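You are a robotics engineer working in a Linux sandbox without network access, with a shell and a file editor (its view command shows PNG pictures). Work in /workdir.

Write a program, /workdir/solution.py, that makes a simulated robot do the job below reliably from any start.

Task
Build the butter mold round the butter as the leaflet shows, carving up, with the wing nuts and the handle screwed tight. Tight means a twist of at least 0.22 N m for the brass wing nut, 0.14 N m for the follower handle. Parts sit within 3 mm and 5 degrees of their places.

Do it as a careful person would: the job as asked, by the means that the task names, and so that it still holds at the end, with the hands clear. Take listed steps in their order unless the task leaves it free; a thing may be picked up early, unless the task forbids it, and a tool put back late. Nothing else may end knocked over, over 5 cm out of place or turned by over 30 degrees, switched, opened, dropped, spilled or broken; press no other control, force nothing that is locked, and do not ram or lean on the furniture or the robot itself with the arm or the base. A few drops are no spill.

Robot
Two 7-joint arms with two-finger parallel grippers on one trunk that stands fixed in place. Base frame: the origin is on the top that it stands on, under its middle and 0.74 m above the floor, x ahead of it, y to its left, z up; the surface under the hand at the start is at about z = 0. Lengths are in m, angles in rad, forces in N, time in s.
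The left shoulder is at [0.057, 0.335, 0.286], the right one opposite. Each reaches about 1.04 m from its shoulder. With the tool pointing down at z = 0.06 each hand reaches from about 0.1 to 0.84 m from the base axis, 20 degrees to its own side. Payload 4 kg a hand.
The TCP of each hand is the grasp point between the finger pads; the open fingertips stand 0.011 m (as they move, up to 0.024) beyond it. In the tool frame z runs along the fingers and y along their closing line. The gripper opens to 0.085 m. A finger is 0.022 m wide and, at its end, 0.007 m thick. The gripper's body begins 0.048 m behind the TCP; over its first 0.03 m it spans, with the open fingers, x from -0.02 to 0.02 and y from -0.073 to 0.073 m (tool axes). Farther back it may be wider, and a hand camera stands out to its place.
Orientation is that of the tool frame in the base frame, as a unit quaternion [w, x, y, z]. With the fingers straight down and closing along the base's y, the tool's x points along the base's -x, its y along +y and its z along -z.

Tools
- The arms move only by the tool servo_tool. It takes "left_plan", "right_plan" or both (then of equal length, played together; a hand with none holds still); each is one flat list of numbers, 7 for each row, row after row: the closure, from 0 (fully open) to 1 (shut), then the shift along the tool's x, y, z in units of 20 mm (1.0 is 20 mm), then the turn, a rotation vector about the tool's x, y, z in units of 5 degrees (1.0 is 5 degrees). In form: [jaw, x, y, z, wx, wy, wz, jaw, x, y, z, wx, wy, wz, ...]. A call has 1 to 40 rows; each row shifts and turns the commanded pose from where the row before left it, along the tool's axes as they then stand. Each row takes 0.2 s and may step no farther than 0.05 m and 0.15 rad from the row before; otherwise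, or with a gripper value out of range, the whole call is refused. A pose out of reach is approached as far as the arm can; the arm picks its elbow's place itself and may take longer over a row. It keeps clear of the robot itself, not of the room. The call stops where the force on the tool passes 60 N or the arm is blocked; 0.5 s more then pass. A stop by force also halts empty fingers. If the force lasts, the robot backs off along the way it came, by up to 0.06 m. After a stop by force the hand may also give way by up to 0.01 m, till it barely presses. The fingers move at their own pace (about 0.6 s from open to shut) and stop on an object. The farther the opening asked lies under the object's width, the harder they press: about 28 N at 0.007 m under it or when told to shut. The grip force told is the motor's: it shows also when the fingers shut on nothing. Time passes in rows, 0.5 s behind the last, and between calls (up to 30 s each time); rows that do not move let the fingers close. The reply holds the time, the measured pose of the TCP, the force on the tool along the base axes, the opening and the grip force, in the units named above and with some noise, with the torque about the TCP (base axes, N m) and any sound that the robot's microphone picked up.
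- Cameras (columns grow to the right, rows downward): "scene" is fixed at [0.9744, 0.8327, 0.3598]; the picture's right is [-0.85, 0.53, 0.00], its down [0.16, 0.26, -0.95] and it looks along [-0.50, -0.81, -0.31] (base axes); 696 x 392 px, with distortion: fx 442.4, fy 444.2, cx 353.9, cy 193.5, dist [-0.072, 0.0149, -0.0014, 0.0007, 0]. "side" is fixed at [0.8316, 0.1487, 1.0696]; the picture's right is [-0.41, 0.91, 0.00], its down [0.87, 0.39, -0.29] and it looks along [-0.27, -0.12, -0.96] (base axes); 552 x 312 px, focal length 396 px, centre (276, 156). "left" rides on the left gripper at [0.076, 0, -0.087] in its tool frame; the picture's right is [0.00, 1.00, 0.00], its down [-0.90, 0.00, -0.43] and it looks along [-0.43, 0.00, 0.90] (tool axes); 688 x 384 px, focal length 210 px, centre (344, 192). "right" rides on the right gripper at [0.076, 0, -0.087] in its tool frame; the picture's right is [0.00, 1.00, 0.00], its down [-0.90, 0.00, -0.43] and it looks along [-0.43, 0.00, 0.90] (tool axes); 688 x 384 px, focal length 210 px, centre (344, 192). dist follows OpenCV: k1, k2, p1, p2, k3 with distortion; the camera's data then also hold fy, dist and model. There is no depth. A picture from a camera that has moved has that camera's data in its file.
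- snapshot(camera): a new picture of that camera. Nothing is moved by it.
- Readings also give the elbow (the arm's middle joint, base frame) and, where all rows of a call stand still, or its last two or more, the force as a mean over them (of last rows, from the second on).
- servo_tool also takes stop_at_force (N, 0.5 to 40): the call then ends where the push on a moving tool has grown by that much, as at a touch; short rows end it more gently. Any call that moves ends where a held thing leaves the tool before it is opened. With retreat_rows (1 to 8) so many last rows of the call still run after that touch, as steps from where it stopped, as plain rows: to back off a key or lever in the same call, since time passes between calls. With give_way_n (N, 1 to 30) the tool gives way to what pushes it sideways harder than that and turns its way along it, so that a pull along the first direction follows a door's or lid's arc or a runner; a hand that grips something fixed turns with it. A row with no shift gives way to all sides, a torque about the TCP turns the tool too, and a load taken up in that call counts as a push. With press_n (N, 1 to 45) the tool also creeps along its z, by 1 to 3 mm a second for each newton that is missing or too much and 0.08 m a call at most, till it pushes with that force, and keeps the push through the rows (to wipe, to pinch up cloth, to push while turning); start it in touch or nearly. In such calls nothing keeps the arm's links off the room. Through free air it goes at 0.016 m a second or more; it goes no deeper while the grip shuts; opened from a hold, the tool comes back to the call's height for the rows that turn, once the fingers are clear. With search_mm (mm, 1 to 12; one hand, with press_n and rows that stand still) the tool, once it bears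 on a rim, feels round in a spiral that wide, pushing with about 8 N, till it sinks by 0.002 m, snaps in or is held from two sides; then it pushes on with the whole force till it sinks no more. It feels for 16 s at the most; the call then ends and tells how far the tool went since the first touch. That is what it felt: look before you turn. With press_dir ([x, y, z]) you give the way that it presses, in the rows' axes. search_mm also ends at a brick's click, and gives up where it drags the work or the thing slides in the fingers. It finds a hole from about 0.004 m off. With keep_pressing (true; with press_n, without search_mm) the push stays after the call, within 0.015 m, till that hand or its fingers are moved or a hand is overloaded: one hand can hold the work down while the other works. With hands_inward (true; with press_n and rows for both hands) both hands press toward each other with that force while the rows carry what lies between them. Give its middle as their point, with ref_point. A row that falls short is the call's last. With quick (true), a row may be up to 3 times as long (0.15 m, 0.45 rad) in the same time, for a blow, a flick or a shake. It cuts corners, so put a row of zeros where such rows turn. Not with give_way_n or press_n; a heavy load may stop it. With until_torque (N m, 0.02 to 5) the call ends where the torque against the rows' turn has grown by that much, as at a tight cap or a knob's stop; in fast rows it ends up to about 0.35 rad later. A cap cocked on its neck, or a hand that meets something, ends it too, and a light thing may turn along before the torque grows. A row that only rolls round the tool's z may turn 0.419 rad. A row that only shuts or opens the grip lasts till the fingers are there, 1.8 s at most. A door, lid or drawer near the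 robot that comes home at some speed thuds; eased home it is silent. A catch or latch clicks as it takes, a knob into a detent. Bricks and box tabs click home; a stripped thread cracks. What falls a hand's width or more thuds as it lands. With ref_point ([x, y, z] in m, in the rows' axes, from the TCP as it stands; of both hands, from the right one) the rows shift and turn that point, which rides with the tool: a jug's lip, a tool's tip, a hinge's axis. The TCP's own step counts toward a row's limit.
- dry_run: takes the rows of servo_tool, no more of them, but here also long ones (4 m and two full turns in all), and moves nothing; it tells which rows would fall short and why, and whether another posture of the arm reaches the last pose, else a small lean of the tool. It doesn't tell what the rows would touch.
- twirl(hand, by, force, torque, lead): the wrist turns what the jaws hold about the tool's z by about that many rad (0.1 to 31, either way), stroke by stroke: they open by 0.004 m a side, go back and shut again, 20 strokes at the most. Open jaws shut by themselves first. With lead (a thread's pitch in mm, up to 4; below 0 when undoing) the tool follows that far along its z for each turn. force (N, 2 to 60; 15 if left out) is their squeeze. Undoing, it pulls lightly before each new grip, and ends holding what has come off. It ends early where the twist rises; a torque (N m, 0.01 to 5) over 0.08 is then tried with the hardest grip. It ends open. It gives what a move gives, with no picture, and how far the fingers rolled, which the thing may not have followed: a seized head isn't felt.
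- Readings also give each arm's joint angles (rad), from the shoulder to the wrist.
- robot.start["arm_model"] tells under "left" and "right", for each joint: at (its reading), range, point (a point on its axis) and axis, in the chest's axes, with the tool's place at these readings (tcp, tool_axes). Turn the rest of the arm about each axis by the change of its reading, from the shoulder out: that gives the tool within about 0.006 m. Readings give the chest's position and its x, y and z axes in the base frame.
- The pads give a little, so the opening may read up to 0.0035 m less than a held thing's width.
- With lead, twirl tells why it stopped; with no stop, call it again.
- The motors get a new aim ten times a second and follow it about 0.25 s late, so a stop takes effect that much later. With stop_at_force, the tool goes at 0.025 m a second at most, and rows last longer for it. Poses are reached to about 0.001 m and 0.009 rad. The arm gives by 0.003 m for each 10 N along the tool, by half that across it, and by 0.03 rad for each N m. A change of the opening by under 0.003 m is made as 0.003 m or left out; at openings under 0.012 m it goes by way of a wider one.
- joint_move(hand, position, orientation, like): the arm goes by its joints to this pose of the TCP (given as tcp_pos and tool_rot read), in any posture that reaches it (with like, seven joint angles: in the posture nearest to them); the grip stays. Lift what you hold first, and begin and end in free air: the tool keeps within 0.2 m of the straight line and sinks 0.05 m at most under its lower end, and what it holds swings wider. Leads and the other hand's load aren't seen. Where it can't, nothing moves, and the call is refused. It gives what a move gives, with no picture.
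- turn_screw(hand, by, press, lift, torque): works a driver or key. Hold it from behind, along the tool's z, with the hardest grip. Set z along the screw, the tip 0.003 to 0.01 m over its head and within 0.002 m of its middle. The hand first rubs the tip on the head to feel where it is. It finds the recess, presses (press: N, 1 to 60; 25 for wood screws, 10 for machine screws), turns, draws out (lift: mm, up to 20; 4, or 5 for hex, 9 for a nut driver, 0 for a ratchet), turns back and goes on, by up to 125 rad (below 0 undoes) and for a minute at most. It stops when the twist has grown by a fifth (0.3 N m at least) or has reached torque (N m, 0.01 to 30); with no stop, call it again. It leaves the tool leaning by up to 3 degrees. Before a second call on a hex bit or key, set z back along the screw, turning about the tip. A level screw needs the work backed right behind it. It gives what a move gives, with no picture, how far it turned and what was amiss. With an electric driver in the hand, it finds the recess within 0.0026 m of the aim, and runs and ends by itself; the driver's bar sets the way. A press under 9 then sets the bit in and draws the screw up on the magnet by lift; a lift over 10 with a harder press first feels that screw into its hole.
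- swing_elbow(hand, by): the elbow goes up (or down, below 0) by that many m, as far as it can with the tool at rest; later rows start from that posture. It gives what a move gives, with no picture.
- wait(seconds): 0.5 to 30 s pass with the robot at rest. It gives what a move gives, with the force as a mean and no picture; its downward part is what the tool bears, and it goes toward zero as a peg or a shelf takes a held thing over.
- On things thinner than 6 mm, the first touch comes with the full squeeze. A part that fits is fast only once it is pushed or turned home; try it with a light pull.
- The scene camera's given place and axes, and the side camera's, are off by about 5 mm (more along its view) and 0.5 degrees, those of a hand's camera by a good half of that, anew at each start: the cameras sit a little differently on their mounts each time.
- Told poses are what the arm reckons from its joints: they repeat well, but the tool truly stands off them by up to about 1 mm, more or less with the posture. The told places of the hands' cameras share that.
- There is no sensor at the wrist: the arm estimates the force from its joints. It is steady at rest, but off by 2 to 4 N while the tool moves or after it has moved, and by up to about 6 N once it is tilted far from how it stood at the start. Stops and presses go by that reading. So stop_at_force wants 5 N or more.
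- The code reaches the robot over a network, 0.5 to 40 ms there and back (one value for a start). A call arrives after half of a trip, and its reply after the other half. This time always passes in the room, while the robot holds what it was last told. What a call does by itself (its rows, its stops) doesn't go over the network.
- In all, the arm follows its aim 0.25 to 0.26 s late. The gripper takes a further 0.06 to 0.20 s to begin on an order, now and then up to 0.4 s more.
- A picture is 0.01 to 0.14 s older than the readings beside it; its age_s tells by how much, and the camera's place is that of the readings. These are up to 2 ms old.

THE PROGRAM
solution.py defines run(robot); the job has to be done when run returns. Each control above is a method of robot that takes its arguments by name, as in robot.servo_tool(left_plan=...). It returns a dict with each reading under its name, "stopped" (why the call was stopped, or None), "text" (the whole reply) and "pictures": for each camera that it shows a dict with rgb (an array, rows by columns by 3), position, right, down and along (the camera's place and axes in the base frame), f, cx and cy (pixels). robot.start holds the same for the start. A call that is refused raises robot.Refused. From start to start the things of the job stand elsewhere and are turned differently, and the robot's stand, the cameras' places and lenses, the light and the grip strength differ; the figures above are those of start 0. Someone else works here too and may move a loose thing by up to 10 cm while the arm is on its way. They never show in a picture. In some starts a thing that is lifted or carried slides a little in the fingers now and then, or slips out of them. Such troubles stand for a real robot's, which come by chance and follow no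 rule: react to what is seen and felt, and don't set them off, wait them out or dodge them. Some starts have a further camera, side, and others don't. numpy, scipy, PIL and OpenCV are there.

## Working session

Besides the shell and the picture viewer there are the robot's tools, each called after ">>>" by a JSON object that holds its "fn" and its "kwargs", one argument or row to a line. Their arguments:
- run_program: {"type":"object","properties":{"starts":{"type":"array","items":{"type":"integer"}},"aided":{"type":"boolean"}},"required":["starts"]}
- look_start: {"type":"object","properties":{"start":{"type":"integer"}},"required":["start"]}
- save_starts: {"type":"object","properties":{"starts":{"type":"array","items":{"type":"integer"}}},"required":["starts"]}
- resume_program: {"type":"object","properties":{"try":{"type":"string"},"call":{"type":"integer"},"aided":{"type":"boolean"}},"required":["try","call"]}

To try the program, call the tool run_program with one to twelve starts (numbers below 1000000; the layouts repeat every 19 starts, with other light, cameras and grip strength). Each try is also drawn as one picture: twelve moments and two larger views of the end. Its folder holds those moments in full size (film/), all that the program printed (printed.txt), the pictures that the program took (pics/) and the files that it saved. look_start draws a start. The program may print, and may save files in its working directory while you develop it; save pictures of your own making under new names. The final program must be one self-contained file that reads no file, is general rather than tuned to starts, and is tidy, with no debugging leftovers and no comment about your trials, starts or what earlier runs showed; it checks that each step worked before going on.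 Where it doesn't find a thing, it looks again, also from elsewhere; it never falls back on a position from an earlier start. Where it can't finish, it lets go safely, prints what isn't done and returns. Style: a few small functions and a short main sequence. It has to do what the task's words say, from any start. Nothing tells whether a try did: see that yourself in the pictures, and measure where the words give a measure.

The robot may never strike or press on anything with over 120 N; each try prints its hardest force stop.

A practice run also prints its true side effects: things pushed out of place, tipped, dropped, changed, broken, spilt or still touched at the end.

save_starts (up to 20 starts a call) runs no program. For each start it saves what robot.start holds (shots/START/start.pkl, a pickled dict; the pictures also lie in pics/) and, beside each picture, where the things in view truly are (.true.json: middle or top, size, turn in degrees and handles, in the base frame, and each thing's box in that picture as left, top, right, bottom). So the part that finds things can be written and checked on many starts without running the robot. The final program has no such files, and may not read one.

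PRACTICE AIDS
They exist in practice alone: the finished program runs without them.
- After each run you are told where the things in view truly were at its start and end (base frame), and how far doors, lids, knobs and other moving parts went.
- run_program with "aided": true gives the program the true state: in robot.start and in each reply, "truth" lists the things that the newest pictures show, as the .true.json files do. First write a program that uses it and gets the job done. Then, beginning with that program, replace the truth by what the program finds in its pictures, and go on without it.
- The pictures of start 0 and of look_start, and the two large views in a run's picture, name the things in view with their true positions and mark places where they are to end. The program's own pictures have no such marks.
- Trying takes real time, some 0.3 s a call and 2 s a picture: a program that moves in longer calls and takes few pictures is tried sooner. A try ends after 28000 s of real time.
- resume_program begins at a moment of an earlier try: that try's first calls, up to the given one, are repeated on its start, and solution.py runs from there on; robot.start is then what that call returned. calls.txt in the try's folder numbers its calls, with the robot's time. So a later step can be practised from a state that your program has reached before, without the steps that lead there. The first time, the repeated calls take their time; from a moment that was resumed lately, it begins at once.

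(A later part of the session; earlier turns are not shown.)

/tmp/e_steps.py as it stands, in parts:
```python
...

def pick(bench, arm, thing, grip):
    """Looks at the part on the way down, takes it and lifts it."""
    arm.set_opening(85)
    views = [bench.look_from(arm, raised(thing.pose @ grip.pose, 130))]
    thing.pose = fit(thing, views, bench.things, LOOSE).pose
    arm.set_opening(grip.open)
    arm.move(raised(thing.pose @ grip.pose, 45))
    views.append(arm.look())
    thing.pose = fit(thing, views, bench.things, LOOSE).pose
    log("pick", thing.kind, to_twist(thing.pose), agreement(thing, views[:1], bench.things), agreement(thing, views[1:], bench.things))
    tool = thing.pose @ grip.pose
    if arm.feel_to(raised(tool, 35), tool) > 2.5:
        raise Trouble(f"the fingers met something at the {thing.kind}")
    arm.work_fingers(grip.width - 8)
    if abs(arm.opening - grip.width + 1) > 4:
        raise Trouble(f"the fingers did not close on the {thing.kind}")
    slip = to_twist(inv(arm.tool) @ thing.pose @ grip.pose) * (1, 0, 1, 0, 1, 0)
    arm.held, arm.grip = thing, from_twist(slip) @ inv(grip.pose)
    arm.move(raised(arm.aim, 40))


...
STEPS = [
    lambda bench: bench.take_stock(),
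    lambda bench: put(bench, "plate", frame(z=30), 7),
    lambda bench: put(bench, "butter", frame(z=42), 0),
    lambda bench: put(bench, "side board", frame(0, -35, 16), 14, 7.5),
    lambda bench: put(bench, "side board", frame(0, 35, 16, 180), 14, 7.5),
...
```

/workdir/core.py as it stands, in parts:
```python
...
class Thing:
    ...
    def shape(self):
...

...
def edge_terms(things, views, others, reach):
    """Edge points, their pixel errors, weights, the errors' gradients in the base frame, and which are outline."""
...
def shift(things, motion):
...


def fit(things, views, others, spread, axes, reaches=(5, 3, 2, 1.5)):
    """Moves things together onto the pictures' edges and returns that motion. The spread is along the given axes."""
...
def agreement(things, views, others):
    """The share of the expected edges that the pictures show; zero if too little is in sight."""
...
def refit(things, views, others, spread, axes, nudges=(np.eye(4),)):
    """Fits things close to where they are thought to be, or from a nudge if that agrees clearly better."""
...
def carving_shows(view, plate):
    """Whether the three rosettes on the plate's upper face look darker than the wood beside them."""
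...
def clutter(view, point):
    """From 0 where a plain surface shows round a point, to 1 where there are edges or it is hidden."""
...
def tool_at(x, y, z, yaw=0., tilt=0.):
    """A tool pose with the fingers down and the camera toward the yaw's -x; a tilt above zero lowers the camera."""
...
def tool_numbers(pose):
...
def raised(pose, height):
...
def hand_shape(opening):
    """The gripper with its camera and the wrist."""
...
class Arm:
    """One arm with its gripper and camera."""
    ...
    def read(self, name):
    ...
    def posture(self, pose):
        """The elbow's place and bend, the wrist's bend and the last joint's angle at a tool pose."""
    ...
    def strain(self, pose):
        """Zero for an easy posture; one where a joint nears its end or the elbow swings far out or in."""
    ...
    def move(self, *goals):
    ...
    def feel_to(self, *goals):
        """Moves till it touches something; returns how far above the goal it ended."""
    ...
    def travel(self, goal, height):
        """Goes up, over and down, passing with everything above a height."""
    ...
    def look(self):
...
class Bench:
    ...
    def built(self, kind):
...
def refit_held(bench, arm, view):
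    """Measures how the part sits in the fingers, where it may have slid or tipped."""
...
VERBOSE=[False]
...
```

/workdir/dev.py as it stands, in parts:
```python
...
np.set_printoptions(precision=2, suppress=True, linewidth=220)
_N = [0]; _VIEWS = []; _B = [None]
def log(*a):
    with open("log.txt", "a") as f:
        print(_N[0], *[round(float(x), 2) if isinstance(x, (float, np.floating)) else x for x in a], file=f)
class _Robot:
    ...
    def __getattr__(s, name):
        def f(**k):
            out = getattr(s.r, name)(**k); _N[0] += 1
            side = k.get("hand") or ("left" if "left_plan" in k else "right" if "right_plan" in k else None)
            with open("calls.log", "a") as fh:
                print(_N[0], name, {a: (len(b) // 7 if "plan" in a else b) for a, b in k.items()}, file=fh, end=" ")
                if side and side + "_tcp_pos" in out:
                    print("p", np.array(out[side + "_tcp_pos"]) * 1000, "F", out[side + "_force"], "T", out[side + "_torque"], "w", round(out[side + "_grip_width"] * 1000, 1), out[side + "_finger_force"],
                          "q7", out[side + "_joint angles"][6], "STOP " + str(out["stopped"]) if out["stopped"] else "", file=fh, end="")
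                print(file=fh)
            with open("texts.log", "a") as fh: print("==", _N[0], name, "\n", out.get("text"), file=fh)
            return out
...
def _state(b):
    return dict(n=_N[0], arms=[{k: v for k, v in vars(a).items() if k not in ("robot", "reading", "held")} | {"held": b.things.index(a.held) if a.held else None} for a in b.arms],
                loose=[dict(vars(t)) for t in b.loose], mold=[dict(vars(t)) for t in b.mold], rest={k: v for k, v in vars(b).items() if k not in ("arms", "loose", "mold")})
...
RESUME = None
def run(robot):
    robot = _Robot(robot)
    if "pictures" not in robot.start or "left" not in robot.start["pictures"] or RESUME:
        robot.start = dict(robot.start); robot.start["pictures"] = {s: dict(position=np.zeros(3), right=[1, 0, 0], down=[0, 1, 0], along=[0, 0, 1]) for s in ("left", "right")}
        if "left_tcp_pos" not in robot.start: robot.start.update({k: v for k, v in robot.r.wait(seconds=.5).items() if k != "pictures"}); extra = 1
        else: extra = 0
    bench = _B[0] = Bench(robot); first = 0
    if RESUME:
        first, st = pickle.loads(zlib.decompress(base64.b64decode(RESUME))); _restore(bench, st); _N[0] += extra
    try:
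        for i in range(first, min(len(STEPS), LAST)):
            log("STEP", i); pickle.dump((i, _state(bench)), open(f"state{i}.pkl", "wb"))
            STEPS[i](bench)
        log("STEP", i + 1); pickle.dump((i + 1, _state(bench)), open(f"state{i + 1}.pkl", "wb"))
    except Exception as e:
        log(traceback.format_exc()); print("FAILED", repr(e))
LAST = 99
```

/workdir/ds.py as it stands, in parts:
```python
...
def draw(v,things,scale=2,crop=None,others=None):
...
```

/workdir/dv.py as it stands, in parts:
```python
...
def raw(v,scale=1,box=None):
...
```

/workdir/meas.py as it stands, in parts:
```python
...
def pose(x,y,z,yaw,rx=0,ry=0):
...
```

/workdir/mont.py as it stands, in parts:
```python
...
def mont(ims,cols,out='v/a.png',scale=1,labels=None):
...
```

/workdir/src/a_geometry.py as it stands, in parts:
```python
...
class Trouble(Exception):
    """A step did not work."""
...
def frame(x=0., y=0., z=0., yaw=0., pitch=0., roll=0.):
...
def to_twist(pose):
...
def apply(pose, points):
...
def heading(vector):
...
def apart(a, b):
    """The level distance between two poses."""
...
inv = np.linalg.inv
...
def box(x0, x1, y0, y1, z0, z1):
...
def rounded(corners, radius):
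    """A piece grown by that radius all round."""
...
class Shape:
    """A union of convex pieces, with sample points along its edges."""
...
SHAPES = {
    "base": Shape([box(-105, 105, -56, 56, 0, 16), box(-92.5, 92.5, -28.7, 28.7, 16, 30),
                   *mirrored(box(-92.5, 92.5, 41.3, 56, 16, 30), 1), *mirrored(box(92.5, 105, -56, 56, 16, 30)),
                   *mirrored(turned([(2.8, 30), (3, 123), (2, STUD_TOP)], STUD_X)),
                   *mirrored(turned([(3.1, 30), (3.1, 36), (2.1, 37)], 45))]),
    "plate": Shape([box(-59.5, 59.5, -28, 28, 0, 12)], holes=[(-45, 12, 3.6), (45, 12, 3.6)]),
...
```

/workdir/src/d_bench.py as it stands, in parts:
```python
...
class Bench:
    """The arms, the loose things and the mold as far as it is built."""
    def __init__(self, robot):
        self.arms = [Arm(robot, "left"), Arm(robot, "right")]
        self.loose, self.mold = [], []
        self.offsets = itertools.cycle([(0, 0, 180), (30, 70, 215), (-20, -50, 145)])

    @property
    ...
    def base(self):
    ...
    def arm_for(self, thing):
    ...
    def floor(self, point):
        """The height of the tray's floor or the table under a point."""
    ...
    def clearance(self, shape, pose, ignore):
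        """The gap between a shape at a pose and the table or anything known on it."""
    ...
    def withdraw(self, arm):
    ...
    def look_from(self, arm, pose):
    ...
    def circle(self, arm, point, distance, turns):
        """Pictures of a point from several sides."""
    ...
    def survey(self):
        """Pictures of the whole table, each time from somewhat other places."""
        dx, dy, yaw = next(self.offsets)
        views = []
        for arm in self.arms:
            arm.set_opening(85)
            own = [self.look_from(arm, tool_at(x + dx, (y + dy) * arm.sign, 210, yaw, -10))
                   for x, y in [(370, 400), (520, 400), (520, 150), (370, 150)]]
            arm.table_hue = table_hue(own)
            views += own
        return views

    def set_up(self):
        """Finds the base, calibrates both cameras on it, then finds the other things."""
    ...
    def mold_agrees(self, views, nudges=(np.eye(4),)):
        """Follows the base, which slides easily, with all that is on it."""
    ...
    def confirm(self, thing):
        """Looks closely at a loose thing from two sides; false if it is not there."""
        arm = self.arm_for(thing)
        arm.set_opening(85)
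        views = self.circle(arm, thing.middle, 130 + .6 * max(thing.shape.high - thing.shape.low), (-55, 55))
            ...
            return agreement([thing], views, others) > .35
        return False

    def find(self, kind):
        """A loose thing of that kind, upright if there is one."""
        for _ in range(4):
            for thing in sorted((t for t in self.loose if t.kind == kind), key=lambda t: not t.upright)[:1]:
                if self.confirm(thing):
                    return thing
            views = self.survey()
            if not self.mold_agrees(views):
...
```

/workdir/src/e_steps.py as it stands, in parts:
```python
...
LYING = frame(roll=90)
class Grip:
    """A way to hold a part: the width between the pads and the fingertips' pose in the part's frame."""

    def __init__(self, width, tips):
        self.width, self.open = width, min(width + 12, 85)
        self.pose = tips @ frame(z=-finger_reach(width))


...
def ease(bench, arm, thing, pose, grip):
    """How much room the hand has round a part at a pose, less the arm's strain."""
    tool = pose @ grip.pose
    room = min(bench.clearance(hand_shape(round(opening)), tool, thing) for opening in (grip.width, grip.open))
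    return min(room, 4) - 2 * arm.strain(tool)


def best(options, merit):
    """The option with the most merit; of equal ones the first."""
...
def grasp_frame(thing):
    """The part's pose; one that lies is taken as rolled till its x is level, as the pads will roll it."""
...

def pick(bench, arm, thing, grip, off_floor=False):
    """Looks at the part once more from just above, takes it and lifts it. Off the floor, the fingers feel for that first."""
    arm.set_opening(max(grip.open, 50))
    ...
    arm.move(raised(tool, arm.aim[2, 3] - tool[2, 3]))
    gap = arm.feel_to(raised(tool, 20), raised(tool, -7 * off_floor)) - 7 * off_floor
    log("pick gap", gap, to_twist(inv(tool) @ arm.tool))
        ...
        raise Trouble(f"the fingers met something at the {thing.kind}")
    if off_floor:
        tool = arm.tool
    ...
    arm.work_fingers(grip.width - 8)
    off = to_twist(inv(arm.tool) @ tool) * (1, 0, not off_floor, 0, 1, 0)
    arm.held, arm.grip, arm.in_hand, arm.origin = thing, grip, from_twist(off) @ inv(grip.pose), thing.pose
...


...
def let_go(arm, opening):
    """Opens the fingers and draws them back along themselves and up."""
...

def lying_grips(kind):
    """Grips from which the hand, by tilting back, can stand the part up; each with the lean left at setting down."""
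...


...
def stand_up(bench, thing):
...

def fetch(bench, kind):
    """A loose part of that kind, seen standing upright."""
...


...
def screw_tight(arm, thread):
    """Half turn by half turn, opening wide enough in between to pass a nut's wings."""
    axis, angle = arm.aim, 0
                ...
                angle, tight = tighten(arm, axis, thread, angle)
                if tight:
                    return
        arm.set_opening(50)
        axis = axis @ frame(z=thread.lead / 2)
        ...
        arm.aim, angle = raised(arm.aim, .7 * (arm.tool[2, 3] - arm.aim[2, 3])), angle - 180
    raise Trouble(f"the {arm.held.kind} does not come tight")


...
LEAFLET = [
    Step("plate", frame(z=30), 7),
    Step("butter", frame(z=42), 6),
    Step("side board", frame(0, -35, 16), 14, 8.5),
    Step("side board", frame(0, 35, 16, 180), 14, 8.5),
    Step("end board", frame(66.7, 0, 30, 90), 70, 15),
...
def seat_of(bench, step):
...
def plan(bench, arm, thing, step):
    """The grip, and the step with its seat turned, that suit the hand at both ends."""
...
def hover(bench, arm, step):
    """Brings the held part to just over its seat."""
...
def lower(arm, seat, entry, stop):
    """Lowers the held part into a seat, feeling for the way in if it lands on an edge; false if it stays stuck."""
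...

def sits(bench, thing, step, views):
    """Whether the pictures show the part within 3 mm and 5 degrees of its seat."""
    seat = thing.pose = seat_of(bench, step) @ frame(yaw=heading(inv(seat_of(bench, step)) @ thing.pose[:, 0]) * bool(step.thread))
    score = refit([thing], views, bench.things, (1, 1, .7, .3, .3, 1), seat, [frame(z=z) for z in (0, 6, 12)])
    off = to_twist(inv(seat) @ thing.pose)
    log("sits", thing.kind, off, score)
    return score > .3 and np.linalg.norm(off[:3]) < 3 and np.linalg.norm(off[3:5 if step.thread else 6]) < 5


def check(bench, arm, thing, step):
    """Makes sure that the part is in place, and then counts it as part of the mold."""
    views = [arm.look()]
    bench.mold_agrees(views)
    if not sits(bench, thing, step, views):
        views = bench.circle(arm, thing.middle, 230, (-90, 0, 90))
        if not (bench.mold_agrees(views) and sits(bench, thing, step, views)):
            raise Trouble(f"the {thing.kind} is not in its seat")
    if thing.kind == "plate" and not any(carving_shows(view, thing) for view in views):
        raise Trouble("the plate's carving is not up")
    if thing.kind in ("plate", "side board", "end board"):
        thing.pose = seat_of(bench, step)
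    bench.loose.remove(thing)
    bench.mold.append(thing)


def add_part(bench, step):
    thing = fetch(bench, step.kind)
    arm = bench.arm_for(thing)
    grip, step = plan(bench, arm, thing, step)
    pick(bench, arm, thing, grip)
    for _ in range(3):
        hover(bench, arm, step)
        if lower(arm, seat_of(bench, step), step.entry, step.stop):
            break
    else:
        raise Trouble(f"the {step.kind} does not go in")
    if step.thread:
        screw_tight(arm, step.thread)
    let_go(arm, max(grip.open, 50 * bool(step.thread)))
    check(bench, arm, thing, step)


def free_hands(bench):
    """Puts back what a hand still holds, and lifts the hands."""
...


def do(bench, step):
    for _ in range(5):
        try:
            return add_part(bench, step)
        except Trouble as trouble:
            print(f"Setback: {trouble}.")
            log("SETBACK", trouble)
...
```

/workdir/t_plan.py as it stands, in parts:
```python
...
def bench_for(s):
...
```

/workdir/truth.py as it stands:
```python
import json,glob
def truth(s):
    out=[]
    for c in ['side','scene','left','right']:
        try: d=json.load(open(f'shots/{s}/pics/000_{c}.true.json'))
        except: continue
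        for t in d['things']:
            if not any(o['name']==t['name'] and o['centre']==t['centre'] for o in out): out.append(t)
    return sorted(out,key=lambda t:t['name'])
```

```bash
cd /workdir && python - <<'E'
p='src/d_bench.py';s=open(p).read()
s=s.replace('''        self.loose, self.mold = [], []
        self.offsets = itertools.cycle([(0, 0, 180), (30, 70, 215), (-20, -50, 145)])
''','''        self.loose, self.mold, self.faults = [], [], []
        self.surveys = 0
''')
s=s.replace('''        dx, dy, yaw = next(self.offsets)
''','''        dx, dy, yaw = [(0, 0, 180), (30, 70, 215), (10, -50, 145)][self.surveys % 3]
        self.surveys += 1
''')
s=s.replace('''        """A loose thing of that kind, upright if there is one."""
        for _ in range(4):
            for thing in sorted((t for t in self.loose if t.kind == kind), key=lambda t: not t.upright)[:1]:
                if self.confirm(thing):
                    return thing
''','''        """The nearest loose thing of that kind, upright if there is one."""
        for _ in range(4):
            thing = min((t for t in self.loose if t.kind == kind), default=None,
                        key=lambda t: (not t.upright, apart(t.pose, self.base.pose)))
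            if thing and self.confirm(thing):
                return thing
''')
open(p,'w').write(s)

p='src/e_steps.py';s=open(p).read()
s=s.replace('''    """A way to hold a part: the width between the pads and the fingertips' pose in the part's frame."""

    def __init__(self, width, tips):
        self.width, self.open = width, min(width + 12, 85)
''','''    """A way to hold a part: the width between the pads, the fingertips' pose in the part's frame,
    and whether they have to feel for the floor first."""

    def __init__(self, width, tips, off_floor=False):
        self.width, self.open, self.off_floor = width, min(width + 12, 85), off_floor
''')
s=s.replace('''    tool = pose @ grip.pose
    room = min(bench.clearance(hand_shape(round(opening)), tool, thing) for opening in (grip.width, grip.open))
    return min(room, 4) - 2 * arm.strain(tool)''','''    tool = raised(pose @ grip.pose, 5 * grip.off_floor)
    room = min(bench.clearance(hand_shape(round(opening)), tool, thing) for opening in (grip.width, grip.open))
    return min(room, 4) - 4 * arm.strain(tool)''')
s=s.replace('''def pick(bench, arm, thing, grip, off_floor=False):
    """Looks at the part once more from just above, takes it and lifts it. Off the floor, the fingers feel for that first."""''','''def pick(bench, arm, thing, grip):
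    """Looks at the part once more from just above, takes it and lifts it."""''')
s=s.replace("raised(tool, -7 * off_floor)) - 7 * off_floor","raised(tool, -7 * grip.off_floor)) - 7 * grip.off_floor").replace("    if off_floor:","    if grip.off_floor:").replace("not off_floor, 0","not grip.off_floor, 0")
a=s.index("def lying_grips(");b=s.index("def fetch(")
s=s[:a]+'''def lying_tips(along, depth, yaw, tilt=0):
    return inv(LYING) @ tool_at(0, -along, 0, yaw, tilt) @ frame(z=depth)


def raising_grips(kind):
    """Grips from which the hand, by tilting back, can stand the part up; each with the lean left at setting down."""
    if kind == "wing nut":
        return [(Grip(36, inv(LYING) @ tool_at(0, -along, -8, 90, tilt) @ frame(x=-11), off_floor=True), 30 - tilt)
                for tilt, along in [(10, 18), (10, 22), (7, 25)]]
    return [(Grip(32, lying_tips(37, depth, 90, tilt)), lean)
            for depth in (8, 5) for tilt, lean in [(35, 0), (28, 2), (20, 5), (12, 8)]]


def shifting_grips(kind):
    """Grips from straight above on a part that lies: across it, or from end to end."""
    across, lengthwise = {
        "wing nut": ([(36, along, 8) for along in (14, 21, 8)], [(19, 9.5, 5)]),
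        "handle": ([(32, 37, 7), (32, 46, 7), (32, 37, 4), (26, 6, 6), (26, -2, 6)], [(53, 26.5, 7), (53, 26.5, 4)]),
    }[kind]
    ways = [*itertools.product(lengthwise, (0, 180), (0, 6, -6)), *itertools.product(across, (90, 270), (0,))]
    return [Grip(width, lying_tips(along, depth, yaw) @ frame(x), off_floor=depth == 8) for (width, along, depth), yaw, x in ways]


def bare_spots(bench, arm):
    """The barest places where the arm can set things down with its fingers slanted, each with its clutter."""
    view = bench.look_from(arm, tool_at(540, 170 * arm.sign, 190, 180, -10))
    places = [np.array([x, y * arm.sign, 0.]) for x in range(520, 661, 20) for y in range(260, 79, -20)]
    spots = [(clutter(view, place + (0, 0, 2)), frame(*place[:2], bench.floor(place))) for place in places]
    log("spots", np.array([c for c, _ in spots]).reshape(8, -1))
    return sorted(spots, key=lambda spot: round(spot[0], 1))[:20]


def set_right(bench, thing):
    """Stands up a part that lies; where the hand has no room for that, lays it on a bare spot first."""
    if thing.kind not in ("wing nut", "handle"):
        raise Trouble(f"the {thing.kind} has fallen over")
    arm, lying = bench.arm_for(thing), grasp_frame(thing)
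    spots = bare_spots(bench, arm)
    grip, lean = best(raising_grips(thing.kind), lambda way: ease(bench, arm, thing, lying, way[0]) - way[1] / 40)
    attitudes = [frame(yaw=90 - turn * arm.sign, roll=lean) for turn in (90, 70)]
    if ease(bench, arm, thing, lying, grip) < 1:
        grip = best(shifting_grips(thing.kind), lambda grip: ease(bench, arm, thing, lying, grip))
        attitudes = [frame(yaw=turn * arm.sign - heading(lying[:, 2])) @ frame(*-lying[:3, 3]) @ lying for turn in (45, 15, 75)]
    attitudes = [raised(attitude, -apply(attitude, thing.shape.points)[:, 2].min()) for attitude in attitudes]
    _, place = best([(mess, spot @ attitude) for mess, spot in spots for attitude in attitudes],
                    lambda way: ease(bench, arm, thing, raised(way[1], 5), grip) - 8 * way[0])
    log("set down at", _, to_twist(place), tool_numbers(place @ grip.pose), arm.posture(place @ grip.pose))
    pick(bench, arm, thing, grip)
    set_down(bench, arm, place)


def set_down(bench, arm, place):
    """The hand travels with its fingers down and slants only over the place."""
    down = place @ inv(arm.in_hand)
    x, y, z, yaw = tool_numbers(down)[:4]
    arm.travel(tool_at(x, y, z + 70, yaw), bench.headroom)
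    arm.move(raised(down, 70), raised(down, 20))
    gap = arm.feel_to(raised(down, -5))
    log("down gap", gap - 5, arm.read("joint angles"), arm.read("elbow"))
    let_go(arm, arm.grip.open + 2)
    arm.move(tool_at(*raised(arm.aim, 30)[:3, 3], yaw))


'''+s[b:]
s=s.replace('''    for _ in range(4):
        thing = bench.find(kind)
        if thing.upright:
            return thing
        stand_up(bench, thing)''','''    for _ in range(5):
        thing = bench.find(kind)
        if thing.upright:
            return thing
        set_right(bench, thing)''')
s=s.replace('''    """Half turn by half turn, opening wide enough in between to pass a nut's wings."""''','''    """Half turn by half turn, opening wide enough in between to pass a nut's wings; false if it does not come tight."""''')
s=s.replace('''                if tight:
                    return
''','''                if tight:
                    return True
''').replace('''    raise Trouble(f"the {arm.held.kind} does not come tight")
''','''    return False
''')
a=s.index("def sits(");b=s.index("def free_hands(")
s=s[:a]+'''def sits(bench, thing, step, views):
    """Whether the pictures show the part within 3 mm and 5 degrees of its seat."""
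    seat = seat_of(bench, step)
    if step.thread:
        seat = seat @ frame(yaw=heading(inv(seat) @ thing.pose[:, 0]))
    thing.pose = seat
    score = refit([thing], views, bench.things, (1, 1, .7, .3, .3, 1), seat, [frame(z=z) for z in (0, 6, 12)])
    off = to_twist(inv(seat) @ thing.pose)
    log("sits", thing.kind, off, score)
    return score > .3 and np.linalg.norm(off[:3]) < 3 and np.linalg.norm(off[3:5 if step.thread else 6]) < 5


def seated(bench, arm, thing, step):
    """Checks a part that was just let go, looking again from round about if in doubt."""
    for again in (False, True):
        views = bench.circle(arm, thing.middle, 230, (-90, 0, 90)) if again else [arm.look()]
        if bench.mold_agrees(views) and sits(bench, thing, step, views):
            if thing.kind != "plate" or any(carving_shows(view, thing) for view in views):
                return True
    return False


def add_part(bench, step):
    thing = fetch(bench, step.kind)
    arm = bench.arm_for(thing)
    grip, step = plan(bench, arm, thing, step)
    pick(bench, arm, thing, grip)
    for _ in range(3):
        hover(bench, arm, step)
        if lower(arm, seat_of(bench, step), step.entry, step.stop):
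            break
    else:
        raise Trouble(f"the {step.kind} does not go in")
    tight = step.thread and screw_tight(arm, step.thread)
    let_go(arm, 50 if step.thread else grip.open)
    in_place = seated(bench, arm, thing, step)
    if not (in_place or tight):
        raise Trouble(f"the {step.kind} is not in its seat")
    if step.thread and not (in_place and tight):
        bench.faults.append(f"the {step.kind} is not {'seen in its seat' if tight else 'tight'}")
    if step.kind in ("plate", "side board", "end board"):
        thing.pose = seat_of(bench, step)
    bench.loose.remove(thing)
    bench.mold.append(thing)


'''+s[b:]
s+='''

def run(robot):
    bench, to_do = Bench(robot), list(LEAFLET)
    try:
        bench.set_up()
        while to_do:
            do(bench, to_do[0])
            to_do.pop(0)
    except Trouble as trouble:
        bench.faults.append(f"{trouble}; still to add: {', '.join(step.kind for step in to_do)}")
    for arm in bench.arms:
        bench.withdraw(arm)
    print("Not done: " + "; ".join(bench.faults) + "." if bench.faults else "The mold is built and screwed tight.")
'''
open(p,'w').write(s)

p='dev.py';s=open(p).read()
s=s.replace('("robot", "reading", "held")','("robot", "reading", "held", "grip")')
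s=s.replace('''    try:
        for i in range(first''','''    STEPS = [lambda b: b.set_up()] + [lambda b, s=s: do(b, s) for s in LEAFLET]
    try:
        for i in range(first''')
s=s.replace('''print("FAILED", repr(e))''','''print("FAILED", repr(e))
    if LAST > 12:
        for arm in bench.arms: bench.withdraw(arm)
    print(bench.faults)''')
s=s.replace("print(_N[0], *[round","print(_N[0], '%d' % _N[1], *[round").replace("_N = [0]","_N = [0, 0]").replace("_N[0] += 1\n            side","_N[0] += 1; _N[1] = out.get('t', _N[1])\n            side")
open(p,'w').write(s)
E
cat > t_plan2.py <<'E'
from t_plan import *
def show(b,arm,t):
    ly=grasp_frame(t)
    G=raising_grips(t.kind);e=[ease(b,arm,t,ly,g)-l/40 for g,l in G];i=int(np.argmax(e));r=ease(b,arm,t,ly,G[i][0])
    if r>=1: return 'd%d %.1f'%(i,r)
    G=shifting_grips(t.kind);e=[ease(b,arm,t,ly,g) for g in G];i=int(np.argmax(np.array(e)-.01*np.arange(len(e))))
    return 'S%d %.1f'%(i,e[i])
for s in range(19):
    b=bench_for(s);arm=b.arms[0]
    b.loose=[t for t in b.loose if not(t.kind in('plate','yoke') or t.kind=='wing nut' and t.upright)]
    n=[show(b,arm,t) for t in b.loose if t.kind=='wing nut']
    b.loose=[t for t in b.loose if t.kind in('tray','handle')]
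    t=[t for t in b.loose if t.kind=='handle'][0];m=t.middle;P=t.pose;res=[]
    for h in range(0,360,45):
        t.pose=frame(*m,h)@inv(frame(*m,heading(P[:,2])))@P
        res.append(show(b,arm,t))
    print(s,n,' | '.join(res))
E
python mk.py && time python t_plan2.py
```

```text
1348 lines
0 ['d1 1.8'] S8 3.4 | d4 4.0 | d2 4.0 | d7 3.7 | S0 4.0 | S19 4.0 | d5 3.9 | S18 3.8
1 ['d0 4.0'] S0 4.0 | d3 2.6 | d1 4.0 | d6 3.2 | S0 4.0 | S19 4.0 | d3 2.3 | S18 4.0
2 ['d0 4.0'] d0 4.0 | d0 4.0 | d6 4.0 | S7 3.8 | S0 4.0 | S0 4.0 | d7 1.4 | d0 4.0
3 ['d0 4.0'] d4 4.0 | d0 4.0 | d2 4.0 | d3 3.9 | S0 4.0 | S19 4.0 | d0 4.0 | S18 4.0
4 ['d0 4.0'] S6 3.3 | S18 3.6 | d1 4.0 | S19 4.0 | S0 4.0 | d7 2.8 | d1 4.0 | d4 4.0
5 [] d1 4.0 | d4 4.0 | d4 4.0 | d3 3.1 | S0 4.0 | d6 3.9 | d1 4.0 | d4 4.0
6 ['d1 4.0'] S0 4.0 | S18 4.0 | d2 1.1 | S19 4.0 | S0 4.0 | d6 1.7 | d4 4.0 | d4 3.8
7 ['d1 4.0'] d2 4.0 | d4 4.0 | d4 4.0 | d6 2.7 | S0 4.0 | d2 4.0 | d1 3.9 | d2 4.0
8 [] d1 4.0 | d4 4.0 | d4 4.0 | d3 3.5 | S0 4.0 | d3 3.5 | d4 4.0 | d4 4.0
9 ['S8 4.0'] d1 4.0 | d4 4.0 | d4 4.0 | d3 3.2 | S0 4.0 | d6 3.8 | d1 4.0 | d4 4.0
10 ['d0 4.0'] S8 -3.4 | d4 4.0 | d5 3.8 | S15 3.0 | S1 3.8 | S21 4.0 | S20 2.9 | S18 -1.8
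11 ['S0 3.2'] d1 4.0 | d4 4.0 | d4 4.0 | d3 2.4 | S0 4.0 | d2 4.0 | d2 4.0 | d1 4.0
12 ['d0 4.0'] d2 4.0 | d4 4.0 | d4 4.0 | d6 3.0 | S0 4.0 | d2 3.9 | d1 4.0 | d1 4.0
13 ['d0 2.5'] d2 4.0 | d1 4.0 | d1 4.0 | d5 3.9 | S0 4.0 | S19 4.0 | d4 4.0 | S18 4.0
14 ['d0 3.2'] d4 4.0 | d4 4.0 | d5 3.9 | d7 3.8 | S0 4.0 | d7 2.4 | d4 4.0 | d4 4.0
15 ['d0 4.0'] d4 4.0 | d0 4.0 | d2 4.0 | d6 4.0 | d7 1.3 | S19 4.0 | d6 4.0 | S18 4.0
16 ['d0 1.4'] d2 4.0 | d1 1.2 | d4 4.0 | d2 3.7 | S13 4.0 | d2 3.6 | d4 4.0 | d1 1.1
17 ['S3 3.2'] d2 4.0 | S18 4.0 | d4 4.0 | d2 3.5 | S13 4.0 | d2 3.8 | d4 4.0 | S18 4.0
18 ['S9 -5.9'] S8 0.3 | S18 -0.1 | d6 1.7 | S19 4.0 | S0 4.0 | S15 4.0 | d4 3.7 | d4 3.4
real	0m16.317s
user	0m19.276s
sys	0m0.271s
```

```bash
cd /workdir && cat > t_refit.py <<'E'
from dv import *
import core,time
core.VERBOSE[0]=True
V=views('008_start1')
for n in (63,72,85,93,105,114,126,136,148,157,169,179,192,199,211,220):
    v=V[n];b=Bench.__new__(Bench);b.mold,b.loose=v.mold,v.loose
    print('--',n,v.held.kind if v.held else v.mold[-1].kind);t0=time.process_time()
    if v.held:
        a=Arm.__new__(Arm);a.held=v.held;a.in_hand=v.camera.grip;a.side='x';a.reading={'x_grip_width':v.opening/1000}
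        refit_held(b,a,v);b.mold_agrees([v])
    else:
        t=b.mold.pop();b.loose.append(t);b.mold_agrees([v])
        st=[s for s in LEAFLET if s.kind==t.kind][len(b.built(t.kind))]
        if (inv(seat_of(b,st))@t.pose)[0,0]<0: st=st._replace(seat=st.seat@frame(yaw=180))
        sits(b,t,st,[v])
        if t.kind=='plate': carving_shows(v,t)
    print('      cpu',round(time.process_time()-t0,1),to_twist(b.base.pose))
E
python t_refit.py
```

```text
-- 63 plate
held [-0.22  0.16  0.08 -0.    0.14  0.03] 0.92 56.0
mold [-0.3   0.44  0.26  0.   -0.    0.24] 0.96
      cpu 0.5 [490.03 -17.01   0.1   -0.    -0.02  -1.15]
-- 72 plate
mold [ 0.49 -0.6   0.04 -0.   -0.   -0.21] 0.97
sits plate [ 0.41 -0.51  0.22 -0.01  0.02  0.2 ] 0.99
carving 0.64
      cpu 0.5 [490.52 -17.62   0.19   0.    -0.02  -1.37]
-- 85 butter
held [-0.58  0.48  5.36  0.   -1.45 -0.14] 0.76 48.6
mold [-0.42  0.4  -0.12  0.   -0.   -0.13] 0.9
      cpu 0.6 [490.13 -17.21   0.08  -0.    -0.03  -1.5 ]
-- 93 butter
mold [ 0.17  0.09  0.12  0.   -0.    0.06] 0.94
sits butter [ 1.17  1.79 -0.79 -0.15 -0.16  0.46] 0.92
      cpu 0.5 [490.28 -17.12   0.19   0.01  -0.04  -1.44]
-- 105 side board
held [ 0.04  0.01 -0.38  0.   -0.05 -0.05] 0.7 11.9
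mold [ 0.05 -0.17  0.03  0.   -0.    0.04] 0.88
      cpu 0.6 [490.3  -17.28   0.37   0.02  -0.06  -1.4 ]
-- 114 side board
mold [ 0.26 -0.31  0.04  0.   -0.   -0.03] 0.86
sits side board [0.64 0.29 0.05 0.04 0.03 0.32] 0.84
      cpu 0.6 [490.54 -17.6    0.74   0.02  -0.07  -1.47]
-- 126 side board
held [-0.15 -0.01  0.47 -0.    0.03 -0.04] 0.69 11.9
mold [-0.15  0.92 -0.07 -0.   -0.   -0.2 ] 0.83
      cpu 0.8 [490.39 -16.7    1.02   0.02  -0.08  -1.67]
-- 136 side board
mold [ 0.21 -0.23  0.07  0.   -0.   -0.07] 0.81
sits side board [-0.4   1.79  5.37  0.95 -0.16  0.38] 0.79
      cpu 0.8 [490.55 -17.03   1.02   0.02  -0.08  -1.65]
-- 148 end board
held [-1.29 -1.05  1.06  0.18 -4.73 -0.44] 0.72 64.8
mold [ 0.49 -0.18  0.11  0.   -0.    0.03] 0.69
      cpu 0.9 [490.97 -17.13   1.04   0.02  -0.08  -1.52]
-- 157 end board
mold [ 0.05 -0.14  0.05  0.    0.   -0.16] 0.7
sits end board [-0.03 -0.24 -0.55  0.37  0.03  0.05] 0.92
      cpu 0.9 [491.07 -17.3    1.28   0.02  -0.08  -1.64]
-- 169 end board
held [-0.63  1.28  0.31 -0.21 -4.87  0.28] 0.79 64.8
mold [ 0.93  0.57  0.26  0.    0.   -0.19] 0.74
      cpu 0.8 [492.07 -17.09   1.39   0.02  -0.07  -1.69]
-- 179 end board
mold [ 0.24  0.16  0.21 -0.    0.   -0.29] 0.48
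sits end board [-2.64  3.22  4.28 -0.15  0.18  2.13] 0.62
      cpu 0.8 [496.92 -16.83   1.61   0.02  -0.07  -1.68]
-- 192 yoke
held [-0.01  0.25  4.51  0.02 -0.38 -0.08] 0.8 17.8
mold [ 0.12  0.16 -0.16  0.    0.    0.05] 0.56
      cpu 1.0 [495.34 -18.11   0.03   0.02  -0.07  -1.42]
-- 199 yoke
mold [-0.26 -0.06  0.03 -0.   -0.   -0.13] 0.75
sits yoke [-0.1   0.65 -0.11 -0.03 -0.    0.22] 0.91
      cpu 0.9 [490.36 -17.95  -0.07   0.02  -0.07  -1.55]
-- 211 yoke
held [-0.01  0.11  0.25  0.    0.05 -0.02] 0.8 17.8
mold [-0.23  0.05  0.48 -0.   -0.    0.1 ] 0.66
      cpu 1.0 [490.14 -17.74   0.45   0.01  -0.08  -1.33]
-- 220 yoke
mold [ 0.34  0.06  0.32  0.   -0.   -0.1 ] 0.71
sits yoke [-0.36  0.44 -0.18 -0.02 -0.    0.49] 0.83
      cpu 1.0 [490.28 -17.8    0.54   0.02  -0.08  -1.31]
```

```bash
cd /workdir && cat > t_o.py <<'E'
from dv import *
V=views('008_start1');ims=[]
v=V[85];ims.append(draw(v,[v.held],2.2,25,v.things))
v=V[79];t=[t for t in v.loose if t.kind=='butter'][0];t.pose=frame(*t.pose[:2,3],4,heading(t.pose[:,0]));print(to_twist(t.pose));fit([t],[v],v.things,(3,3,.01,.01,.01,3),t.pose);print(to_twist(t.pose));ims.append(draw(v,[t],3,25,v.things))
v=V[136];t=v.mold[-1];ims.append(draw(v,[t],2,30,v.things))
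mont(ims,3)
from truth import truth
print([(t['name'],t['centre'],t['yaw']) for t in truth(1) if 'butter b' in t['name']])
E
python t_o.py
```

```text
[ 569.54 -346.5     4.      0.      0.     91.04]
[ 568.41 -347.12    4.      0.     -0.     89.81]
[('butter block', [0.568, -0.346, 0.03], 90.0)]
```

View /workdir/v/a.png

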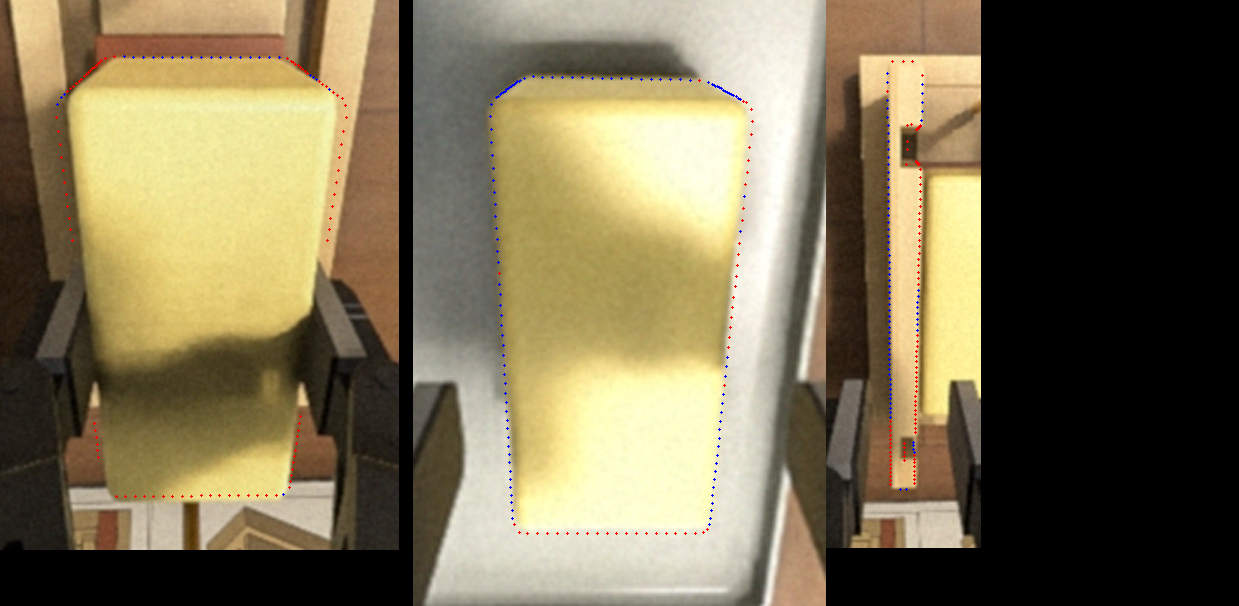

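```bash
cd /workdir && cat > t_b.py <<'E'
from dv import *
from scipy.optimize import minimize
V=views('008_start1')
sets=[]
t=[t for t in V[79].loose if t.kind=='butter'][0]
sets.append((frame(568.3,-346.5,4,90),[V[n] for n in (17,20,23,76,79)],[x for x in V[79].things if x is not t]))
sets.append((V[85].held.pose,[V[85]],[]))
sets.append((V[93].mold[-1].pose,[V[93]],V[93].mold[:-1]))
for vs in sets[0][1]: vs.camera.mount=V[79].camera.mount
def make(p):
    a,b,c,d,r,h=p
    return Shape([rounded(np.vstack([box(-a+r,a-r,-b+r,b-r,r,r+.01),box(-c+r,c-r,-d+r,d-r,h-r,h-r+.01)]),r)])
def score(p,show=False):
    SHAPES['butter']=make(p);tot=[]
    for pose,vs,oth in sets:
        t=Thing('butter',pose);fit([t],vs,oth,(3,3,.3,.1,.1,3),pose)
        _,e,w,_,o=edge_terms([t],vs,oth,3)
        tot.append((w*np.exp(-.5*(e/.6)**2)).sum()/len(w))
        if show: print(to_twist(inv(pose)@t.pose),tot[-1])
    return np.mean(tot)
p=np.array([55,26,54,24.5,3,52.]);best=score(p)
for it in range(3):
  for i in range(6):
    for d in (1,-1,.4,-.4):
        while True:
            q=p.copy();q[i]+=d
            if q[4]<.5: break
            s=score(q)
            if s>best: p,best=q,s
            else: break
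  print(p,best)
score(p,True)
E
python t_b.py
```

```text
[55.6 26.  54.6 26.1  3.4 53. ] 0.6657760706845542
[54.8 26.  54.6 26.1  3.4 53.6] 0.6839921798374563
[54.8 26.  54.6 26.1  3.4 53.6] 0.6839921798374563
[ 0.1   0.   -0.73  0.03 -0.02  0.21] 0.7418899558770472
[ 0.08 -0.24  0.15  0.01  0.01 -1.76] 0.4130204022089603
[ 2.12  2.02 -0.16 -0.01 -0.01  0.54] 0.897066181426361
```

```bash
cd /workdir && cat > t_o.py <<'E'
from dv import *
V=views('008_start1');ims=[]
for n in (93,105,136,157):
    v=V[n];t=[t for t in v.mold if t.kind=='butter'][0];t.pose=v.mold[0].pose@frame(z=42)
    ims.append(draw(v,[t],3,22,v.things))
mont(ims,4)
E
python t_o.py; cat runs/008_start1/printed.txt; ls runs/008_start1/film; sed -n 80,91p runs/008_start1/calls.log | cut -c1-170
```

```text
00_0s.png
01_24s.png
02_45s.png
03_65s.png
04_84s.png
05_134s.png
06_150s.png
07_180s.png
08_214s.png
09_256s.png
10_302s.png
11_342s.png
80 servo_tool {'right_plan': 2, 'stop_at_force': 6} p [ 568.8 -348.9   51.9] F [-3.7, -0.7, -0.1] T [0.03, -0.56, 0.09] w 63.3 0.1 q7 1.199 
81 servo_tool {'right_plan': 3} p [ 569.1 -349.    52.2] F [-4.1, 0.7, -0.8] T [-0.22, -0.62, 0.08] w 48.6 22.9 q7 1.201 
82 servo_tool {'right_plan': 2} p [ 568.7 -348.6   92. ] F [-2.6, -0.2, -3.9] T [-0.04, -0.34, -0.02] w 48.6 22.1 q7 1.213 
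83 servo_tool {'right_plan': 19} p [489.6 -17.5 102.1] F [-1.7, -0.1, -2.5] T [0.01, -0.33, -0.03] w 48.6 22.0 q7 -0.819 
84 wait {'seconds': 0.5} 
85 snapshot {'camera': 'right'} 
86 servo_tool {'right_plan': 2, 'stop_at_force': 6} p [489.5 -16.   92.5] F [-0.8, -1.9, -2.1] T [0.11, -0.17, 0.09] w 48.6 22.2 q7 -0.826 
87 servo_tool {'right_plan': 2, 'stop_at_force': 6} p [489.  -16.3  92.6] F [-3.2, -1.3, -5.5] T [0.19, -0.51, 0.05] w 48.6 22.5 q7 -0.826 
88 servo_tool {'right_plan': 2, 'stop_at_force': 6} p [489.4 -15.8  93. ] F [-3.0, -2.0, -2.8] T [0.25, -0.42, 0.05] w 48.6 22.1 q7 -0.826 
89 servo_tool {'right_plan': 1, 'stop_at_force': 6} p [490.1 -15.2  91. ] F [-1.2, 0.4, -2.9] T [-0.15, -0.23, 0.02] w 48.6 22.2 q7 -0.826 STOP stopped in row 1 (right ha
90 servo_tool {'right_plan': 3} p [490.  -15.2  90.9] F [-1.5, 0.8, -1.3] T [-0.22, -0.2, -0.01] w 63.7 0.1 q7 -0.826 
91 servo_tool {'right_plan': 2} p [489.4 -15.6 152. ] F [-2.6, -1.7, 0.3] T [0.19, -0.33, -0.04] w 63.7 0.1 q7 -0.803 
```

View /workdir/v/a.png

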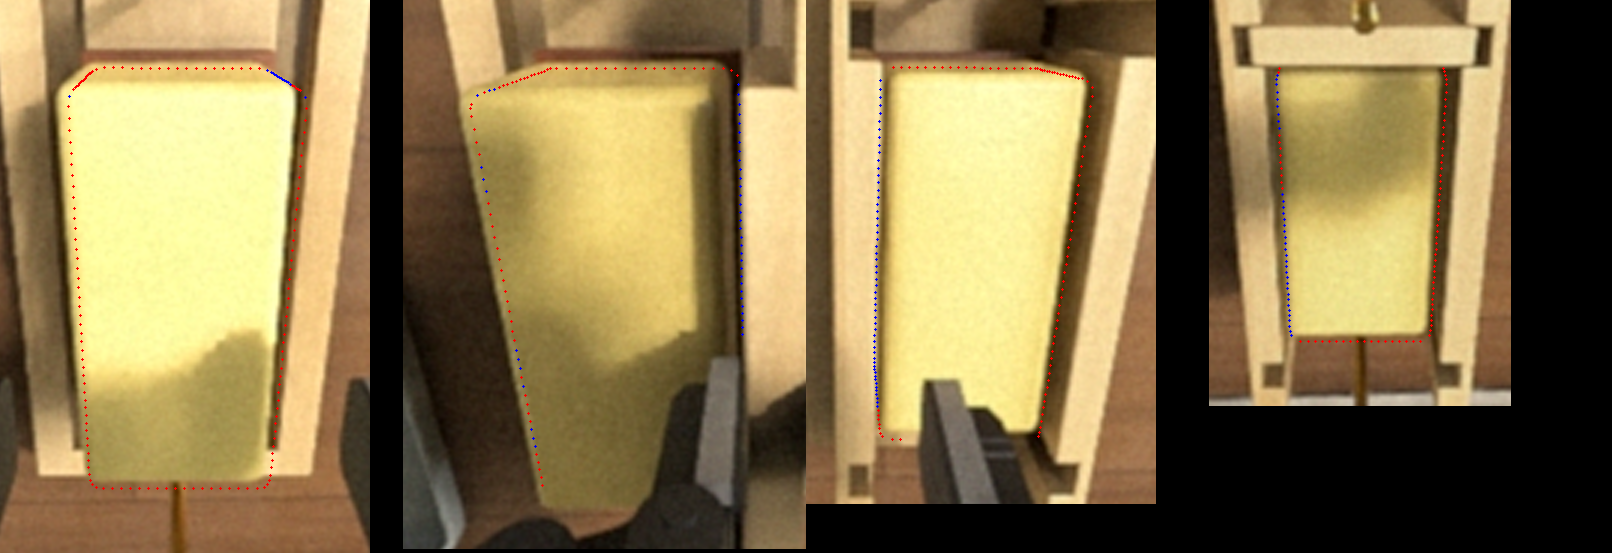

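```bash
cd /workdir && cat > t_o.py <<'E'
from dv import *
V=views('008_start1');ims=[]
for n in (136,148,157,169,179,199,220):
    v=V[n];b=Bench.__new__(Bench);b.mold,b.loose=v.mold,v.loose
    shift(b.mold,frame(490.3,-17.3,0,-1.5)@inv(b.base.pose));fit(b.mold[:1],[v],b.things,(2,2,.3,.02,.02,2),b.base.pose,(3,2,1.5))
    for i,st in enumerate(LEAFLET[2:4]):
        t=b.built('side board')[i];seat=seat_of(b,st);out=[]
        for z in (0,3,6):
            t.pose=raised(seat,z);fit([t],[v],b.things,(1,.5,1,.3,.3,.5),seat,(3,2,1.5));out.append('%s %.2f'%(to_twist(inv(seat)@t.pose).round(1),agreement([t],[v],b.things)))
        t.pose=seat;print(n,i,*out,sep=' | ')
ims=[raw(V[136],2.5,(240,20,520,330)),raw(V[114],2.5,(170,20,450,330))]
mont(ims,2)
E
python t_o.py
```

```text
136 | 0 | [ 0.  -0.2  0.2  0.1 -0.   0.1] 0.89 | [-0.2  0.3  2.1 -0.2 -0.   0.2] 0.88 | [-0.4  0.8  4.  -0.4 -0.   0.2] 0.88
136 | 1 | [-0.1  0.3  0.5 -0.1 -0.   0.3] 0.68 | [-0.7  0.3  3.3 -0.1 -0.1  0.3] 0.72 | [-0.3  0.3  6.1 -0.1 -0.   0.3] 0.70
148 | 0 | [-0.2 -0.2  0.1  0.1 -0.   0.1] 0.76 | [ 0.2  0.2  2.8 -0.1  0.1  0.1] 0.74 | [ 0.5  0.4  5.3 -0.3  0.1  0. ] 0.71
148 | 1 | [ 0.7  0.2  0.2 -0.   0.1  0.1] 0.84 | [ 0.4  0.4  2.8 -0.2  0.   0.2] 0.81 | [ 0.1  0.6  5.3 -0.4 -0.   0.2] 0.76
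157 | 0 | [ 0.2  0.1  0.  -0.1  0.   0. ] 0.81 | [ 0.6  0.4  2.5 -0.3  0.1 -0. ] 0.79 | [ 1.   0.7  5.  -0.5  0.2 -0.1] 0.77
157 | 1 | [-0.1 -0.1  0.2  0.1 -0.   0.2] 0.84 | [-0.5  0.1  2.8 -0.1 -0.1  0.2] 0.81 | [-0.9  0.4  5.4 -0.3 -0.1  0.2] 0.79
169 | 0 | [-0.  -0.5  0.3  0.1 -0.   0. ] 0.92 | [ 0.8 -0.2  2.9 -0.   0.   0. ] 0.85 | [ 1.2  0.1  5.3 -0.2  0.1  0. ] 0.90
169 | 1 | [-0.3  0.4 -0.  -0.2 -0.  -0.1] 0.88 | [-0.5  0.6  2.4 -0.4 -0.  -0.2] 0.91 | [-0.5  1.   5.3 -0.6 -0.  -0.1] 0.85
179 | 0 | [ 0.2  0.6 -0.3 -0.3  0.   0.1] 0.79 | [ 0.4  0.9  2.4 -0.5  0.   0.1] 0.77 | [ 0.3  1.2  5.1 -0.7  0.   0.1] 0.75
179 | 1 | [-0.3 -0.7  0.5  0.3 -0.  -0. ] 0.81 | [-0.  -0.5  3.3  0.2  0.  -0.1] 0.76 | [-0.1 -0.2  6.2  0.   0.  -0. ] 0.69
199 | 0 | [0.7 0.1 0.  0.  0.  0. ] 0.86 | [ 1.4 -0.2  2.4  0.2  0.1 -0. ] 0.87 | [ 1.4 -0.5  4.9  0.4  0.  -0.1] 0.81
199 | 1 | [-0.5  0.1 -0.5 -0.1 -0.  -0.2] 0.94 | [-1.4  0.5  0.9 -0.3 -0.1 -0.1] 0.91 | [-0.4  0.1  5.5 -0.1 -0.1 -0.2] 0.36
220 | 0 | [-0.  -0.   0.5 -0.  -0.   0.1] 0.82 | [-0.2 -0.2  2.9  0.2 -0.   0.2] 0.82 | [-0.4 -0.5  5.3  0.4 -0.   0.2] 0.82
220 | 1 | [-0.2  0.1  0.1 -0.1  0.   0.2] 0.87 | [ 0.1  0.5  1.6 -0.3  0.   0.2] 0.86 | [-0.5  0.2  5.5 -0.1  0.   0.4] 0.60
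```

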